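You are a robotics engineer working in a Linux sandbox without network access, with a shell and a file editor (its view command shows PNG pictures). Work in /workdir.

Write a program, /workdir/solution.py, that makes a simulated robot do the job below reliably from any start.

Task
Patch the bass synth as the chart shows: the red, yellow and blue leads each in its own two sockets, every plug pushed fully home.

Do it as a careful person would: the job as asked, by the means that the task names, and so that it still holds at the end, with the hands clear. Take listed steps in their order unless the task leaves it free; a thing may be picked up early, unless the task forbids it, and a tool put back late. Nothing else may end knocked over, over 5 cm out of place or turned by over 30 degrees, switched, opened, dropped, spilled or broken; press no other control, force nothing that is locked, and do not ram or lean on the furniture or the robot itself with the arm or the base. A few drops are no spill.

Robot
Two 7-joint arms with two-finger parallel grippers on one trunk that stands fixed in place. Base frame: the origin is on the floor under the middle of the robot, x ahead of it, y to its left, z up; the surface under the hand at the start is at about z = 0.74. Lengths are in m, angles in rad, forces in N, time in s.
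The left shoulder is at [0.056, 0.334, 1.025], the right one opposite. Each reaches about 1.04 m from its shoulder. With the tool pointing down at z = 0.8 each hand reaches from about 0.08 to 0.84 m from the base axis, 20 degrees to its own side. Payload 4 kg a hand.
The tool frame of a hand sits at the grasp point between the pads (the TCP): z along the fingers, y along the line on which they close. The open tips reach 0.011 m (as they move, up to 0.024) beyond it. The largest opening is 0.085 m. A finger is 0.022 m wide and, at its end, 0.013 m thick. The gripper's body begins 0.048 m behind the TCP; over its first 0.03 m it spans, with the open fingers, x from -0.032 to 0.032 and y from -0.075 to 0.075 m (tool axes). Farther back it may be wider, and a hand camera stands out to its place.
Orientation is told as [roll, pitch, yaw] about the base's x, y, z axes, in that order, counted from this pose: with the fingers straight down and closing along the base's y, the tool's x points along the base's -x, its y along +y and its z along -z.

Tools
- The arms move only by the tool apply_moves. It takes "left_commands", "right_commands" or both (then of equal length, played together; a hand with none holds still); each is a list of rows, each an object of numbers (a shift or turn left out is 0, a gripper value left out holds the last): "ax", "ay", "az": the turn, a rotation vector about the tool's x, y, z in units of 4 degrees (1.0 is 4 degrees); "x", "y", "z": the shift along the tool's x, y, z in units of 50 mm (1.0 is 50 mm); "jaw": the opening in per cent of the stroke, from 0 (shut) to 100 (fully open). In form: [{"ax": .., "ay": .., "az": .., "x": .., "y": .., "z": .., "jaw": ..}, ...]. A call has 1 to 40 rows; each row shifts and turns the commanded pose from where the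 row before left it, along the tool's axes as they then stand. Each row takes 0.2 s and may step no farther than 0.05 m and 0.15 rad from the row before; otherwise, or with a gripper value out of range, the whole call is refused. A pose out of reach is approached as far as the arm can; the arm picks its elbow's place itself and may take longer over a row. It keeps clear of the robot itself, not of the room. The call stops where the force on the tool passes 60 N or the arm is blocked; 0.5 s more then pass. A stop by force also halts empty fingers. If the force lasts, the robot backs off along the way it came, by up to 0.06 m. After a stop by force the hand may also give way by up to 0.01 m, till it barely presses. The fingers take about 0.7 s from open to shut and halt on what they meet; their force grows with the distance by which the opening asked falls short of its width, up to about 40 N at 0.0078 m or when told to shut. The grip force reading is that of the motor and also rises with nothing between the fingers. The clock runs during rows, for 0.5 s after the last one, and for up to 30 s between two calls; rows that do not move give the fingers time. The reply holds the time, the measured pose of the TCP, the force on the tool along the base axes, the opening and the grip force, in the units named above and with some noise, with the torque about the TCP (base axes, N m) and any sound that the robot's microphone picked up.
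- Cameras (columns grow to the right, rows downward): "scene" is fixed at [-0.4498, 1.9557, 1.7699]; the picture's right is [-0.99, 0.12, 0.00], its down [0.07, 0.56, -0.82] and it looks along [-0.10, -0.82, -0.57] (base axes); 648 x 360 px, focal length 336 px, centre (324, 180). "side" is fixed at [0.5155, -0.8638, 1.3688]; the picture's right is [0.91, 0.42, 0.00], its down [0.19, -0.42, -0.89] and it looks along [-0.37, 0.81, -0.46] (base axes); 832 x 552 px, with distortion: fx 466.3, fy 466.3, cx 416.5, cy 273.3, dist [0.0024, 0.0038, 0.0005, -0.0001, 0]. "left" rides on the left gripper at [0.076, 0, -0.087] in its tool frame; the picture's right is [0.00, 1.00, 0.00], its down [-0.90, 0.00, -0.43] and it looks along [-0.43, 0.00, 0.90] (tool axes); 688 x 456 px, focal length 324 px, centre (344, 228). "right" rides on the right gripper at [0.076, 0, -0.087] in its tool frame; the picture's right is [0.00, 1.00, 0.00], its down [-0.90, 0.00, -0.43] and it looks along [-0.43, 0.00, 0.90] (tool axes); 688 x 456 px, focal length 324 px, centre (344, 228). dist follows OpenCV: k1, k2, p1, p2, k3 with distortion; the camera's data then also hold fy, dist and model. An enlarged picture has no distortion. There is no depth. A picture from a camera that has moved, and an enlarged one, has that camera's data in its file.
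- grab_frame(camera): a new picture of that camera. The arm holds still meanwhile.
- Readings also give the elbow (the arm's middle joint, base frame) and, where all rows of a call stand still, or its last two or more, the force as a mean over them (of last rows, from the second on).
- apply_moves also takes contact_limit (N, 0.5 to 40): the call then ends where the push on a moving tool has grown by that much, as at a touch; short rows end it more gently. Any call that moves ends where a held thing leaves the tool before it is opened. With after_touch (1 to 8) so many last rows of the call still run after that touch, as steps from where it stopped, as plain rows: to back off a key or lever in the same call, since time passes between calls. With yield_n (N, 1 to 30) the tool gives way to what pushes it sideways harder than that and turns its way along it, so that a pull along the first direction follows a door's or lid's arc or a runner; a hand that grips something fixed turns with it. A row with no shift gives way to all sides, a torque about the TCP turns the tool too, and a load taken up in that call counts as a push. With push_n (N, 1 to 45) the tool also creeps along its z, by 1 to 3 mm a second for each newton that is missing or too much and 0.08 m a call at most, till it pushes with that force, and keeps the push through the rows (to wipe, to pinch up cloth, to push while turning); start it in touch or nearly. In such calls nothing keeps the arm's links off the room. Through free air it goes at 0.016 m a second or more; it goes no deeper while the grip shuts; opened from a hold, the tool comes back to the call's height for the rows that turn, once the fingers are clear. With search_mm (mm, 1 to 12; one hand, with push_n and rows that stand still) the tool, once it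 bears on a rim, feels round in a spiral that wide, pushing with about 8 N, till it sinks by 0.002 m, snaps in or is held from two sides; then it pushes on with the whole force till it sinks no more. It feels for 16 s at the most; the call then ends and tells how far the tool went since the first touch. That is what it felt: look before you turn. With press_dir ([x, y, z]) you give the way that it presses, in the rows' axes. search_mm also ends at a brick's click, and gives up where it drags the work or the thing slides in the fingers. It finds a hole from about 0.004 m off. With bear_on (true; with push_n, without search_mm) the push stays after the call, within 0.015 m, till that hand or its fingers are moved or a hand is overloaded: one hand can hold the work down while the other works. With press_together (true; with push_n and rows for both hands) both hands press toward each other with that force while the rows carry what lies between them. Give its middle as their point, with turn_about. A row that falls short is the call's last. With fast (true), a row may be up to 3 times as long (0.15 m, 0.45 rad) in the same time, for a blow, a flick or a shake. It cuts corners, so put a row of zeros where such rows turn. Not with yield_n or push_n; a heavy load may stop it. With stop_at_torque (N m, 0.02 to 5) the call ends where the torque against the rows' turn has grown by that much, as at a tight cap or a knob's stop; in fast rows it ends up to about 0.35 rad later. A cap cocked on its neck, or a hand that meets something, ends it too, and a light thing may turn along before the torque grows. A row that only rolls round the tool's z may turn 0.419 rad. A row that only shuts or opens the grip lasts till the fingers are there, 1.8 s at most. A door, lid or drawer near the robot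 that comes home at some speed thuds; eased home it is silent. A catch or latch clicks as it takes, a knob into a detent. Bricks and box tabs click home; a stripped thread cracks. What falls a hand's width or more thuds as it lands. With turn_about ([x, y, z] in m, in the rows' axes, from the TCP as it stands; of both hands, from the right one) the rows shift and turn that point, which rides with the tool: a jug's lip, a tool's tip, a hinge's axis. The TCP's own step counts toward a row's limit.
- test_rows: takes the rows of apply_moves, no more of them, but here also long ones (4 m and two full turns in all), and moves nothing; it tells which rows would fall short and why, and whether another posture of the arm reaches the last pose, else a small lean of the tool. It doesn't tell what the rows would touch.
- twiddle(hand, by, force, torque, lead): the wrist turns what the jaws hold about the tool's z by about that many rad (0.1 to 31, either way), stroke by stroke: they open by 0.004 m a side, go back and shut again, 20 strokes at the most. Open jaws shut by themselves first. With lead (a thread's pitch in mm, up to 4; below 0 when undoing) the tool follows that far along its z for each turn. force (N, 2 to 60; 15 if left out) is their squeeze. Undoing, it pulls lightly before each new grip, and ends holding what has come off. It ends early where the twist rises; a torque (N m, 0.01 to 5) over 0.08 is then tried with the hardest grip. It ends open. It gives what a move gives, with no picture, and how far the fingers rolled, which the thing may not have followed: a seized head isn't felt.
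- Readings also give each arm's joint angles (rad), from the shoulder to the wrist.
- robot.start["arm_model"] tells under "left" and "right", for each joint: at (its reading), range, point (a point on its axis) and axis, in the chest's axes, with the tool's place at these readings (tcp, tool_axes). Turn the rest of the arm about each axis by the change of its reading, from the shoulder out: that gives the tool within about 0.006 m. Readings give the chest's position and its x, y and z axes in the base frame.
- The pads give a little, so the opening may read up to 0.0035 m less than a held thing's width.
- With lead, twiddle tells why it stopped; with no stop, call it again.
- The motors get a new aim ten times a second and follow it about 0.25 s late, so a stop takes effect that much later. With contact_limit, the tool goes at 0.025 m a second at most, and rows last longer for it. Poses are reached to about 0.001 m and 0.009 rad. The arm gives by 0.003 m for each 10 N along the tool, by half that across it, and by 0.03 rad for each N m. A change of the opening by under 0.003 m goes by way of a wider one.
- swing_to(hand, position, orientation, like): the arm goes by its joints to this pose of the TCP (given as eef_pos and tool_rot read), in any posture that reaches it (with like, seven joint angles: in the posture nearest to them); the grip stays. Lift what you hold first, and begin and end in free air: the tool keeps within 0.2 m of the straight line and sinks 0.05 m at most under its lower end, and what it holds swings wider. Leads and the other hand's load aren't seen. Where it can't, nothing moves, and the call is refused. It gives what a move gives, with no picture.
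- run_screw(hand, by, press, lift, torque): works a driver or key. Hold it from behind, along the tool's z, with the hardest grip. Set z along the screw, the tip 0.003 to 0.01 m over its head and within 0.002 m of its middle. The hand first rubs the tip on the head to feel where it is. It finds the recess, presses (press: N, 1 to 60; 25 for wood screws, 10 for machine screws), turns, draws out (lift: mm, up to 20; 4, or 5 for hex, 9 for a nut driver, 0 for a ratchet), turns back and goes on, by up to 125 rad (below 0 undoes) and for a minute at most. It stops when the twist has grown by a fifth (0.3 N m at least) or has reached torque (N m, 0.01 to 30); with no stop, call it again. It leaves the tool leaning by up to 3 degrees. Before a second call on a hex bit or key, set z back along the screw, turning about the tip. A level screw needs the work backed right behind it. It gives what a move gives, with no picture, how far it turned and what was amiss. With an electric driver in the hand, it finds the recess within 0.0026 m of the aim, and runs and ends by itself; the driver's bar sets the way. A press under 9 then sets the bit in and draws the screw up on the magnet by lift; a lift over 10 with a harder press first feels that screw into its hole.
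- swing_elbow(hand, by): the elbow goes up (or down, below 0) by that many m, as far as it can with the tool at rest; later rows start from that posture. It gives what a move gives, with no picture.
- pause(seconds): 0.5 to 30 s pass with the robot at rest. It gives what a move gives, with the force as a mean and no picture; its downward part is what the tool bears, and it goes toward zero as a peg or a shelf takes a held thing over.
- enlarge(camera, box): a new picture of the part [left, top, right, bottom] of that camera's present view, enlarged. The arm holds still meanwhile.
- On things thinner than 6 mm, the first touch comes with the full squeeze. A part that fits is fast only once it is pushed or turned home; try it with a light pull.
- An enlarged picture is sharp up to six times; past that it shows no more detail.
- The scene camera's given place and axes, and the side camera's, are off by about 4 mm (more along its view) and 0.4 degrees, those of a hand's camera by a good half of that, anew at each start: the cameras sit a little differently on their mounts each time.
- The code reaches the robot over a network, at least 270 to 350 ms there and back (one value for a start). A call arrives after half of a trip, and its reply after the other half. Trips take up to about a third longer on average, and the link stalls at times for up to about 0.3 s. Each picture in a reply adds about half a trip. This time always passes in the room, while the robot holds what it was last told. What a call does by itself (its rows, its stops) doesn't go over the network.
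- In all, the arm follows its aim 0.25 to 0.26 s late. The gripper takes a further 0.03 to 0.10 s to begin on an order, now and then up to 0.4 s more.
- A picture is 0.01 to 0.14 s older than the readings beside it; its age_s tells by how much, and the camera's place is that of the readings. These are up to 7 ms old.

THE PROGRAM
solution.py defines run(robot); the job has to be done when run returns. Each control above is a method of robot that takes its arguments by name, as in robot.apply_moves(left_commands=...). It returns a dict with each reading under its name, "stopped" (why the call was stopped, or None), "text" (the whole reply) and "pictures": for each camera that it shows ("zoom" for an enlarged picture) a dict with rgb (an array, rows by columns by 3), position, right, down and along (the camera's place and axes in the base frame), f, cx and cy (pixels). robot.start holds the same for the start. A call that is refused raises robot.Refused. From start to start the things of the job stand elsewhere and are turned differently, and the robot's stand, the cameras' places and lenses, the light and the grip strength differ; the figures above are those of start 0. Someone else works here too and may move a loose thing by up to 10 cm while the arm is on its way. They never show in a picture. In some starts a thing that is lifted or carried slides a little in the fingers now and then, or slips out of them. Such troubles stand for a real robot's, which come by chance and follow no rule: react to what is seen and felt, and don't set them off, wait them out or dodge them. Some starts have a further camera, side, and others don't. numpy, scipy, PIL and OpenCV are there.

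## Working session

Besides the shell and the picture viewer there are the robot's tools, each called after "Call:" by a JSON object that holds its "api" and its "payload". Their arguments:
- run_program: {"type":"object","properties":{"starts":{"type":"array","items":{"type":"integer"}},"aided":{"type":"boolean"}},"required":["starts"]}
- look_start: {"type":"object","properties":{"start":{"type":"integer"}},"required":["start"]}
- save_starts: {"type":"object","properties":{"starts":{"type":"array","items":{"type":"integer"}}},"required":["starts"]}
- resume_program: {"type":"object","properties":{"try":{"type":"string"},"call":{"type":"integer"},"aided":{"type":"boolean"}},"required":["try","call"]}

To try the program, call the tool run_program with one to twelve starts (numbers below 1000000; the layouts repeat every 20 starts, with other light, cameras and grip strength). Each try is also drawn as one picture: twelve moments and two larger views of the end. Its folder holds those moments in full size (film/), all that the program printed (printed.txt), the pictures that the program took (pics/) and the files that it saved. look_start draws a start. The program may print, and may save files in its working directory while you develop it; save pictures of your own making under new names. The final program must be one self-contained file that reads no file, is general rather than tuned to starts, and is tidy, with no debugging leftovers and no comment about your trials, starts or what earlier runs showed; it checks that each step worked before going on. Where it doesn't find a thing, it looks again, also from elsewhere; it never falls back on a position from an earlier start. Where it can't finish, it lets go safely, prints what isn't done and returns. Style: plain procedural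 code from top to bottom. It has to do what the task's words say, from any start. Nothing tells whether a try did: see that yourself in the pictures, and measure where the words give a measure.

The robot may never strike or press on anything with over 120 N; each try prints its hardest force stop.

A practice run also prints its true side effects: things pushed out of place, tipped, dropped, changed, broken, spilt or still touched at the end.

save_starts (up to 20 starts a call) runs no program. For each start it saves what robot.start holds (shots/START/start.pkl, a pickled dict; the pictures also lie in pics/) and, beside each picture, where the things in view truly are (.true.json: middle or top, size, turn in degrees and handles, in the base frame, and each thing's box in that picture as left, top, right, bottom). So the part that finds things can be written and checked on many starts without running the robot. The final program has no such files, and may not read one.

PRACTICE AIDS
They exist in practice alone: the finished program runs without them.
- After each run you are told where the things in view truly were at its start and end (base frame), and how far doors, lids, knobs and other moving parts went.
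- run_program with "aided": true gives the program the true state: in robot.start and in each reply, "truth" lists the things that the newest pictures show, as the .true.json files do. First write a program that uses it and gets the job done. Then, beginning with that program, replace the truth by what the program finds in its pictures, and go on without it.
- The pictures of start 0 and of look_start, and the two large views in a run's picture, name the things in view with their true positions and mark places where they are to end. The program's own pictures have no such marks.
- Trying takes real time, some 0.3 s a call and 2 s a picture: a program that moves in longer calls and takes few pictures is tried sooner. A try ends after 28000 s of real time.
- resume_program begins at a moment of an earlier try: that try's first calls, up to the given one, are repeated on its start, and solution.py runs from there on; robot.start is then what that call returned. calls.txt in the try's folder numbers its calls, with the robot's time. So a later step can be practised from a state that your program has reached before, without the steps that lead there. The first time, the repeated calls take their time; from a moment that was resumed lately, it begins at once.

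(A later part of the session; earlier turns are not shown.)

```bash
cd /workdir && cat dev/vis.py && cat dev/t_synth.py && cat dev/t_col.py && cat dev/mont.py && cat summ.py
```

```text
import numpy as np, cv2
from scipy.optimize import least_squares
from scipy.spatial.transform import Rotation as Rot
UP = np.array([0., 0., 1.])
TABLE = 0.74
NUT_TOP = TABLE + 0.058
GRID = np.array([[0.041 * col, 0.045 - 0.046 * row] for row in range(3) for col in range(4)])

def make_view(pic, mount=np.zeros(6)):
    axes = np.column_stack([pic['right'], pic['down'], pic['along']])
    axes = Rot.from_matrix(axes).as_matrix()
    return dict(rgb=np.asarray(pic['rgb']), eye=np.asarray(pic['position']) + axes @ mount[:3],
                axes=axes @ Rot.from_rotvec(mount[3:]).as_matrix(), f=pic['f'],
                centre=np.array([pic['cx'], pic['cy']]) - 0.5, pic=pic)

def project(view, points):
    local = (np.asarray(points) - view['eye']) @ view['axes']
    return local[..., :2] / np.maximum(local[..., 2:], 1e-3) * view['f'] + view['centre']

def rays(view, pixels):
    flat = (np.asarray(pixels, float) - view['centre']) / view['f']
    return np.concatenate([flat, np.ones_like(flat[..., :1])], -1) @ view['axes'].T

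def on_plane(view, pixels, height):
    d = rays(view, pixels)
    return view['eye'] + d * (height - view['eye'][2]) / np.minimum(d[..., 2:], -1e-3)

def sample(image, view, points, border=0):
    uv = project(view, points).astype(np.float32)
    return cv2.remap(image, uv[..., 0], uv[..., 1], cv2.INTER_LINEAR, borderMode=cv2.BORDER_CONSTANT, borderValue=border)

def synth_axes(synth):
    c, s = np.cos(synth[3]), np.sin(synth[3])
    return np.array([[s, c, 0], [-c, s, 0], [0, 0, 1.]])

def on_synth(synth, xy):
    return synth[:3] + np.asarray(xy) @ synth_axes(synth)[:, :2].T

def hexagon(x, y):
    return np.maximum(np.abs(x), np.abs(x) * 0.5 + np.abs(y) * 0.866)

def brightness(view):
    return np.sqrt(view['rgb'].min(2).astype(np.float32) + 10)

def spot_synth(view):
    step = 0.002
    x, y = np.meshgrid(np.arange(-0.16, 0.1601, step), np.arange(-0.076, 0.0761, step))
    model = np.zeros(x.shape, np.float32)
    for gx, gy in GRID:
        model[(hexagon(x - gx, y - gy) < 0.007) & (np.hypot(x - gx, y - gy) > 0.003)] = 1
        model[(np.abs(x - gx) < 0.012) & (np.abs(y - gy - 0.0135) < 0.003)] = 0.5
    model = cv2.GaussianBlur(model[:, x[0] > -0.05], (0, 0), 0.7)
    light = cv2.GaussianBlur(brightness(view), (0, 0), max(0.5, view['f'] / 0.35 * step * 0.4))
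    u, v = np.meshgrid(np.arange(-0.44, 0.44, step), np.arange(-0.3, 0.3, step))
    best = (-1, None)
    for yaw in np.radians(np.arange(-36, 37, 3)):
        guess = np.array([0.57, 0.0, NUT_TOP, yaw])
        flat = sample(light, view, on_synth(guess, np.dstack([u, v])), float(light.mean()))
        _, score, _, (i, j) = cv2.minMaxLoc(cv2.matchTemplate(flat, model, cv2.TM_CCOEFF_NORMED))
        if score > best[0]:
            corner = np.array([u[j, i] - x[0][x[0] > -0.05][0], v[j, i] + 0.076])
            best = (score, np.append(on_synth(guess, corner), yaw))
    return best

def spot_nuts(view, synth, reach=0.006):
    step = 0.00025
    x, y = np.meshgrid(*[np.arange(-38, 39) * step] * 2)
    model = np.clip((0.0069 - hexagon(x, y)) / 0.0008 + 0.5, 0, 1).astype(np.float32)
    mask = ((np.hypot(x, y) > 0.0046) & (hexagon(x, y) < 0.0092) & (y < 0.009)).astype(np.float32)
    n = int(reach / step)
    wide = np.dstack(np.meshgrid(*[np.arange(-38 - n, 39 + n) * step] * 2))
    light = brightness(view)
    found = []
    for k, place in enumerate(GRID):
        patch = sample(light, view, on_synth(synth, place + wide))
        if patch.min() == 0:
            continue
        score = np.nan_to_num(cv2.matchTemplate(patch, model, cv2.TM_CCOEFF_NORMED, mask=mask), posinf=0, neginf=0)
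        _, top, _, (i, j) = cv2.minMaxLoc(score)
        if top < 0.86 or not (0 < i < 2 * n and 0 < j < 2 * n):
            continue
        shift = [0.5 * (a - b) / min(a + b - 2 * top, -1e-9) for a, b in ((score[j, i - 1], score[j, i + 1]), (score[j - 1, i], score[j + 1, i]))]
        found.append((k, project(view, on_synth(synth, place + (np.array([i, j]) - n + shift) * step)), top))
    return found

def nut_errors(view, synth, nuts):
    seen = on_plane(view, np.array([n[1] for n in nuts]), synth[2])
    return (seen - on_synth(synth, GRID[[n[0] for n in nuts]]))[:, :2].ravel()

def fit_synth(view, synth, nuts, free_height=False):
    free = [0, 1, 2, 3] if free_height else [0, 1, 3]
    def full(v):
        out = synth.copy(); out[free] = v
        return out
    fit = least_squares(lambda v: nut_errors(view, full(v), nuts) * 1000, synth[free], loss='soft_l1', f_scale=0.3)
    return full(fit.x), np.abs(fit.fun)
import sys,pickle,json,glob,time
sys.path.insert(0,'dev')
from vis import *
for i in range(20):
    s=pickle.load(open(f'shots/{i}/start.pkl','rb'))
    th={}
    for f in glob.glob(f'shots/{i}/pics/*.true.json'):
        for t in json.load(open(f))['things']: th[(t['name'],tuple(t['centre']))]=t
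    out=[];best=(0,None)
    for h in ('left','right'):
        v=make_view(s['pictures'][h]); t=time.time()
        sc,sy=spot_synth(v); nuts=spot_nuts(v,sy)
        e=[0]
        if len(nuts)>=4: sy,e=fit_synth(v,sy,nuts,True)
        out.append(f"{sc:.2f} n{len(nuts)} {np.round(sy[:3],3)} {np.degrees(sy[3]):.1f} e{np.max(e):.1f}")
        if sc>best[0]: best=(sc,sy)
    sy=best[1]; A=synth_axes(sy)
    pl=[(np.array(k[1])-sy[:3])@A for k in th if k[0]=='patch plug']
    pl=sorted(pl,key=lambda p:-p[1])[:3]
    print(i,' | '.join(out),[ (int(p[0]*1000),int((-p[1]-0.076)*1000)) for p in pl])
import sys,pickle,json,glob
sys.path.insert(0,'dev')
from vis import *
for i in range(0,20):
    s=pickle.load(open(f'shots/{i}/start.pkl','rb'))
    h=('left','right')[i%2]
    v=make_view(s['pictures'][h]); im=v['rgb'].astype(float)
    hsv=cv2.cvtColor(v['rgb'],cv2.COLOR_RGB2HSV_FULL).astype(float); H=hsv[...,0]*360/256; Sa=hsv[...,1]/255; V=hsv[...,2]
    g=np.median(im[(Sa<0.35)&(V>70)&(V<240)],0)
    x,y=np.meshgrid(np.arange(.25,.55,.001),np.arange(-.27,.33,.001))
    fl=sample(v['rgb'],v,np.dstack([x,y,0*x+.745])).astype(float); fl=fl/g*g.mean()
    fl=fl.reshape(-1,3); fl=fl[fl.max(1)>40]
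    R,G,B=fl.T; m=fl.max(1)
    out=[]
    for sel in ((R-G)/m>0.6,((G-B)/m>0.5),(B-R)/m>0.5,((R-B)/m>0.3)&((G-B)/m<0.3)&((R-G)/m<0.45)&(m<110)):
        out.append(np.round(np.median(fl[sel]/m[sel,None],0),2) if sel.sum()>20 else None)
    print(i,g,*out)
import sys
from PIL import Image, ImageDraw
out=sys.argv[1]; cols=int(sys.argv[2]); sc=float(sys.argv[3]); fs=sys.argv[4:]
w,h=int(688*sc),int(456*sc)
W=Image.new('RGB',(w*cols,h*((len(fs)+cols-1)//cols)))
for j,f in enumerate(fs):
    rot=f.endswith('@'); f=f.rstrip('@')
    im=Image.open(f).convert('RGB')
    if rot: im=im.rotate(180)
    k=min(w/im.width,h/im.height); im=im.resize((int(im.width*k),int(im.height*k)),Image.LANCZOS)
    ImageDraw.Draw(im).text((3,3),'/'.join(f.split('/')[-3:])[-40:],fill=(0,255,0))
    W.paste(im,((j%cols)*w,(j//cols)*h))
W.save(out)
import pickle,json,glob,numpy as np
for i in range(20):
    s=pickle.load(open(f'shots/{i}/start.pkl','rb'))
    th={}
    for f in glob.glob(f'shots/{i}/pics/*.true.json'):
        for t in json.load(open(f))['things']:
            th[(t['name'],tuple(t['centre']))]=t
    print(i,list(s['pictures']),s['left_eef_pos'],s['left_tool_rot'],s['right_eef_pos'],s['right_tool_rot'],s['chest position'],s['chest axes'][0], s['pictures']['left']['f'], s['pictures']['right']['f'], s['pictures']['left']['rgb'].shape, s['pictures']['left'].get('dist'))
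    for k,t in th.items():
        if 'knob' in k[0] or k[0]=='patch lead': continue
        print('    ',t['name'],t['centre'],t.get('size'),t.get('yaw'),t.get('tilt'))
```

View /workdir/start0/pics/000_side.png

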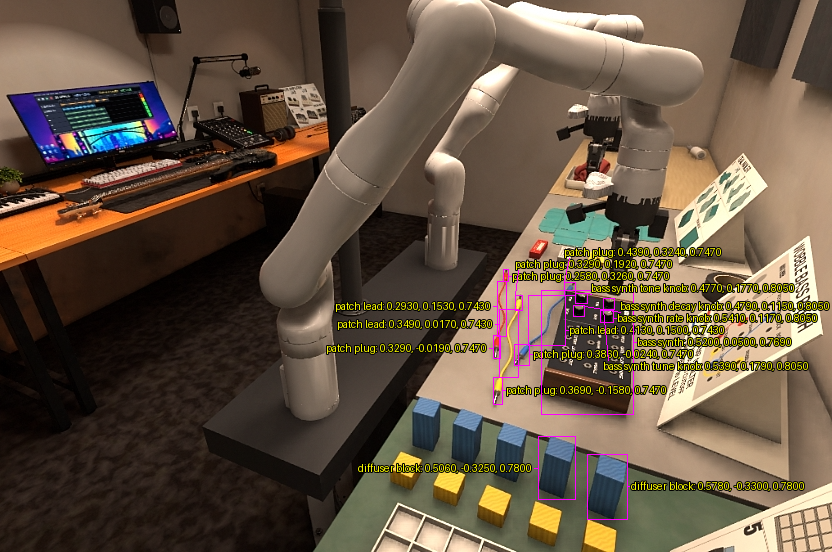

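```bash
cd /workdir && python dev/mont.py /tmp/m.png 3 0.75 runs/007_start19/over.png runs/007_start19/far.png runs/007_start19/chart.png runs/007_start19/cal0.png runs/007_start19/calz1.png runs/004_start0/a1.png runs/004_start0/a3.png runs/004_start0/a4.png; ls runs/007_start19 runs/009_start0 runs/004_start0; cat dev/e7.py dev/e8.py dev/e3.py
```

```text
runs/004_start0:
a1.pkl
a1.png
a2.pkl
a2.png
a3.pkl
a3.png
a4.pkl
a4.png
calls.txt
film
film.png
pics
printed.txt
solution.py

runs/007_start19:
calls.txt
chart.pkl
chart.png
film
film.png
left_cal0.pkl
left_cal0.png
left_cal1.pkl
left_cal1.png
left_cal2.pkl
left_cal2.png
left_calz0.pkl
left_calz0.png
left_calz1.pkl
left_calz1.png
left_calz2.pkl
left_calz2.png
left_far.pkl
left_far.png
left_over.pkl
left_over.png
pics
printed.txt
right_cal0.pkl
right_cal0.png
right_cal1.pkl
right_cal1.png
right_cal2.pkl
right_cal2.png
right_calz0.pkl
right_calz0.png
right_calz1.pkl
right_calz1.png
right_calz2.pkl
right_calz2.png
right_far.pkl
right_far.png
right_over.pkl
right_over.png
solution.py
truth.pkl

runs/009_start0:
a1.pkl
a1.png
a2.pkl
a2.png
a3.pkl
a3.png
calls.txt
film
film.png
log.txt
pics
printed.txt
solution.py
def run(robot):
    note(robot.start)
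    up=np.array([0,0,1.])
    for h,s in (('left',1),('right',-1)):
        q=list(S['r'][h+'_joint angles']); q[6]-=np.pi
        swing(robot,h,[0.42,0.40*s,1.08],frame([0.3,0,-1],[1,0,0]),q)
    th=np.radians(55)
    a=np.radians(7); ax=-np.array([np.sin(a),-np.cos(a),0])
    G=np.array([0.329,0.192,0.7465])-ax*0.011
    R=grip_R(ax,up,th); P=G-R[:,2]*0.025
    p,Q=pose('left')
    t=robot.test_rows(left_commands=rows_of(p,Q,[(P+up*0.1,R)])); print(t)
    t=robot.test_rows(left_commands=rows_of(p,Q,[(np.array([0.42,-0.38,1.08]),Q)])); print(t)
    t=robot.test_rows(left_commands=rows_of(p,Q,[(np.array([0.42,0.38,1.08]),Q),(np.array([1.2,0.38,1.08]),Q)])); print(t)
    go(robot,'left',P+up*0.10,R,jaw=28)
    go(robot,'left',P+up*0.02,R)
    go(robot,'left',P-up*0.005,R,contact_limit=3,step=0.003)
    nudge(robot,'left',up*0.001)
    jaw(robot,'left',0)
    R1=grip_R([0,0.7,-0.7],[0,0.7,0.7],th)
    ease(robot,{'left':(np.array([0.36,0.10,1.0]),R1)},20)
    for k in range(8):
        r=robot.grab_frame(camera='side'); print([p for p in plugs(r) if p[0][2]>0.75])
    snap(robot,'side','a1',[380,140,700,400])
    P,R=view_pose(np.array([0.36,-0.25,1.0]),[0.36,-0.1,0.83],[0,1,0]); go(robot,'right',P,R,jaw=55)
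    snap(robot,'right','a2'); snap(robot,'left','a3')
    r=robot.grab_frame(camera='side'); print([p for p in plugs(r) if p[0][2]>0.75])
def run(robot):
    note(robot.start)
    up=np.array([0,0,1.])
    P,R=pose('right'); P=P+[-0.0012,0,0]
    def tr():
        r=robot.grab_frame(camera='side'); return [p for p in plugs(r) if p[0][2]>0.79],[(t['centre'],t['tilt']) for t in r['truth'] if t['name']=='bass synth']
    for off,tilt in (((0,0),0),((0.002,0),0),((0,-0.0035),0),((0,0),0.08)):
        print('--- off',off,tilt)
        Q=R@Rot.from_rotvec([0,tilt,0]).as_matrix(); tip=np.array([0,0,0.025])+0.05*R.T@-up
        T=P+R@tip-Q@tip+[off[0],off[1],-0.005]
        go(robot,'right',T,Q); go(robot,'right',T,Q)
        t0=S['r']['time']
        r=note(robot.apply_moves(right_commands=[{'x':0.}]*10,push_n=22,search_mm=5,press_dir=[float(v) for v in Q.T@-up]))
        print(r['time']-t0,np.round((pose('right')[0]-P)*1000,1),r['right_ft_force'],r['right_tool_rot'],r['stopped'],extra(r),tr())
        r=nudge(robot,'right',[0,0,0],still=2); print('after',np.round((pose('right')[0]-P)*1000,1),r['right_ft_force'])
        for k in range(11):
            r=nudge(robot,'right',up*0.004,n=2,still=2); print('  pull',np.round((pose('right')[0]-P)*1000,1),r['right_ft_force'],r['stopped'],extra(r))
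            if k==2: print(tr())
        print(tr())
def run(robot):
    note(robot.start)
    up=np.array([0,0,1.])
    r=robot.grab_frame(camera='right'); print(plugs(r), pose('right'))
    snap(robot,'right','a1',[258,220,430,334])
    go(robot,'left',[0.42,0.22,1.0],frame([0.2,-0.6,-0.75],[-1,0,0]))
    snap(robot,'left','a2')
    nudge(robot,'right',[-0.001,0,0],still=2)
    for k in range(26):
        r=nudge(robot,'right',-up*0.002,still=2)
        print(k,np.round(pose('right')[0],4),r['right_tool_rot'],r['right_ft_force'],r['right_wrist_torque'],extra(r),r['stopped'])
        if k%4==3: print('    ',plugs(robot.grab_frame(camera='right'))[2:3])
        if r['right_ft_force'][2]>35: break
    snap(robot,'right','a3',[258,220,430,334])
    jaw(robot,'right',35)
    go(robot,'right',pose('right')[0]-pose('right')[1][:,2]*0.05)
    snap(robot,'right','a4',[258,160,430,274])
    r=robot.grab_frame(camera='side'); print(plugs(r))Traceback (most recent call last):
  File "/workdir/dev/mont.py", line 8, in <module>
    im=Image.open(f).convert('RGB')
       ~~~~~~~~~~^^^
    fp = builtins.open(filename, "rb")
FileNotFoundError: [Errno 2] No such file or directory: 'runs/007_start19/over.png'
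```

View /tmp/m.png

```text
The path /tmp/m.png does not exist. Please provide a valid path.
```

```bash
cd /workdir && python dev/mont.py /tmp/m.png 3 0.75 runs/007_start19/left_over.png runs/007_start19/left_far.png runs/007_start19/chart.png runs/007_start19/right_over.png runs/007_start19/right_cal0.png runs/007_start19/right_calz1.png runs/004_start0/a1.png runs/004_start0/a3.png runs/004_start0/a4.png; cat dev/e5.py; cat dev/e2.py; cat runs/009_start0/log.txt | cut -c1-250
```

```text
def run(robot):
    note(robot.start)
    for h,s in (('left',1),('right',-1)):
        q=list(S['r'][h+'_joint angles']); q[6]-=np.pi
        swing(robot,h,[0.42,0.40*s,1.08],frame([0.3,0,-1],[1,0,0]),q)
    ALL=list(robot.start['truth'])+robot.grab_frame(camera='side')['truth']
    for h,s in (('left',1),('right',-1)):
        P,R=view_pose(np.array([0.34,0.04*s,1.2]),[0.30,0.04*s,0.74],[1,0,0]); go(robot,h,P,R)
        snap(robot,h,h+'_over')
        P,R=view_pose(np.array([0.40,0.0,1.2]),[0.55,0.0,0.74],[1,0,0]); go(robot,h,P,R)
        snap(robot,h,h+'_far')
        ALL.extend(robot.grab_frame(camera=h)['truth'])
        T={t['name']:t for t in ALL}
        c=np.array(T['bass synth']['centre']); b=np.radians(T['bass synth']['yaw']); ex=np.array([np.cos(b),np.sin(b),0]); ey=np.array([-ex[1],ex[0],0])
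        m=c+ex*0.06; m[2]=0.798
        for k,(az,el) in enumerate(((0,0.12),(-s*1.3,0.5),(s*0.6,0.45))):
            d=np.cos(az)*ey+np.sin(az)*-ex
            eye=m+0.25*(np.cos(el)*np.array([0,0,1.])-np.sin(el)*d)
            P,R=view_pose(eye,m-0.04*d,d); go(robot,h,P,R); snap(robot,h,f'{h}_cal{k}'); snap(robot,h,f'{h}_calz{k}',[172,60,516,288])
        if h=='left':
            P,R=view_pose(np.array([0.42,m[1],1.15]),[0.78,m[1],0.80],[1,0,0]); go(robot,h,P,R); snap(robot,h,'chart')
        go(robot,h,[0.42,0.40*s,1.08],frame([0.3,0,-1],[1,0,0]))
    pickle.dump(ALL,open('truth.pkl','wb'))
def run(robot):
    note(robot.start)
    go(robot,'left',[0.40,0.40,1.08])
    roll(robot,'right',-np.pi)
    th=np.radians(55); up=np.array([0,0,1.])
    a=np.radians(7); ax=np.array([np.sin(a),-np.cos(a),0])
    G=np.array([0.369,-0.158,0.7465])-ax*0.011
    R=grip_R(ax,up,th)
    g=0.024+(0.011*np.cos(th)-0.0055)/np.sin(th); print('g',g)
    P=G-R[:,2]*g
    go(robot,'right',P+up*0.12,R,jaw=35)
    go(robot,'right',P+up*0.02,R)
    snap(robot,'right','a1')
    snap(robot,'side','a2',[400,250,640,450])
    go(robot,'right',P-up*0.005,R,contact_limit=4,step=0.003)
    p,_=pose('right')
    go(robot,'right',p+up*0.002,R)
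    jaw(robot,'right',0)
    snap(robot,'right','a3')
    go(robot,'right',P+up*0.12,R)
    snap(robot,'side','a4',[380,200,700,450])
    b=np.radians(-88); ex=np.array([np.cos(b),np.sin(b),0]); ey=np.array([-ex[1],ex[0],0])
    sock=np.array([0.52,0.05,0.798])+ex*0.123-ey*0.001
    R2=grip_R(-up,unit([-0.5,-0.86,0]),th)
    P2=sock+up*0.05-R2[:,2]*g
    go(robot,'right',P2+up*0.05,R2)
    snap(robot,'side','a5',[380,200,700,450])
    go(robot,'right',P2+up*0.008,R2)
    snap(robot,'right','a6')
    snap(robot,'side','a7',[500,280,680,420])
    print(plugs(S['r']))
    for k in range(10):
        r=go(robot,'right',pose('right')[0]-up*0.004,R2,contact_limit=15,step=0.002); print(pose('right')[0]-P2,r['text'][-200:].replace('\n','|'))
        if r['stopped']: break
    snap(robot,'side','a8',[500,280,680,420])
    r=robot.grab_frame(camera='side'); print(plugs(r))
    jaw(robot,'right',35)
    go(robot,'right',pose('right')[0]-R2[:,2]*0.1,R2)
    snap(robot,'side','a9',[420,240,700,450])
    snap(robot,'right','a10')
    r=robot.grab_frame(camera='side'); print(plugs(r))
swing left [0.4203, 0.4003, 1.0797] [-1.587, 0.487, -1.885, 1.824, 0.576, 1.223, -0.4] 9.4 None
swing right [0.42, -0.3995, 1.0803] [0.131, -0.08, 0.353, 1.864, -0.038, 1.066, 0.244] 16.8 None
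{'stopped': None, 'text': 'every row is in reach', 'every row is in reach': '', 'truth': [{'name': 'patch lead', 'centre': [0.293, 0.153, 0.743], 'corners': [[0.266, 0.29, 0.747], [0.321, 0.017, 0.747], [0.321, 0.017, 0.747], [0.266, 0.29, 0.747]], '
{'stopped': None, 'text': 'left hand would fall short: row 1 (row 1: joint 4 at its end (1 is at the shoulder); short by 0.123 m and 0.0 rad; no clear posture reaches the last pose from here)', 'left hand would fall short': 'row 1 (row 1: joint 4 at 
{'stopped': None, 'text': 'left hand would fall short: row 2 (row 2: joint 4 at its end (1 is at the shoulder); short by 0.406 m and 0.0 rad; no clear posture reaches the last pose from here)', 'left hand would fall short': 'row 2 (row 2: joint 4 at 
go left [0.3321 0.1668 0.867 ] err [ 1.1 -1.3 -1.2] rot 0.0058 stop None F [-0.7, 0.8, -0.7] open 0.0245 q [0.218, 0.974, -1.11, 1.791, 0.853, 1.662, -0.241] t 21.5 []
go left [0.3321 0.1668 0.787 ] err [-0.4  1.   0.7] rot 0.0027 stop None F [1.3, 0.1, -0.6] open 0.0245 q [0.257, 1.108, -1.014, 1.836, 0.97, 1.534, -0.316] t 23.0 []
go left [0.3321 0.1668 0.762 ] err [-0.3 -0.2  3.8] rot 0.0059 stop stopped in row 9 (left hand): the force on the tool changed by as much as was asked; the commanded pose now lies on the row's line, as far along as the tool got F [0.1, 0.2, 0.6] ope
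jaw left 0 0.013 39.5
ease left [-1.4  0.9  0.5] [-0.429, 0.801, -1.744, 1.843, 0.773, 1.333, 0.119] None 33.1
[([0.359, 0.105, 0.967], 93.0, 46), ([0.369, -0.082, 0.773], 68.0, 34)]
[([0.359, 0.105, 0.967], 93.0, 46), ([0.368, -0.082, 0.773], 68.0, 33)]
[([0.359, 0.105, 0.967], 93.0, 46), ([0.368, -0.082, 0.773], 68.0, 33)]
[([0.359, 0.105, 0.967], 93.0, 46), ([0.368, -0.082, 0.773], 68.0, 33)]
[([0.359, 0.105, 0.967], 93.0, 46), ([0.368, -0.082, 0.773], 68.0, 33)]
[([0.359, 0.105, 0.967], 93.0, 46), ([0.368, -0.082, 0.773], 68.0, 33)]
[([0.359, 0.105, 0.967], 93.0, 46), ([0.368, -0.082, 0.773], 68.0, 33)]
[([0.359, 0.105, 0.967], 93.0, 46), ([0.368, -0.082, 0.773], 68.0, 33)]
go right [ 0.36   -0.1998  0.896 ] err [ 0.7  0.1 -0.3] rot 0.0024 stop None F [-0.3, -0.5, -0.2] open 0.0473 q [-0.354, 0.768, 0.168, 2.232, -1.077, 1.339, 3.06] t 42.1 []
[([0.359, 0.105, 0.967], 93.0, 46), ([0.368, -0.082, 0.773], 68.0, 33)]
```

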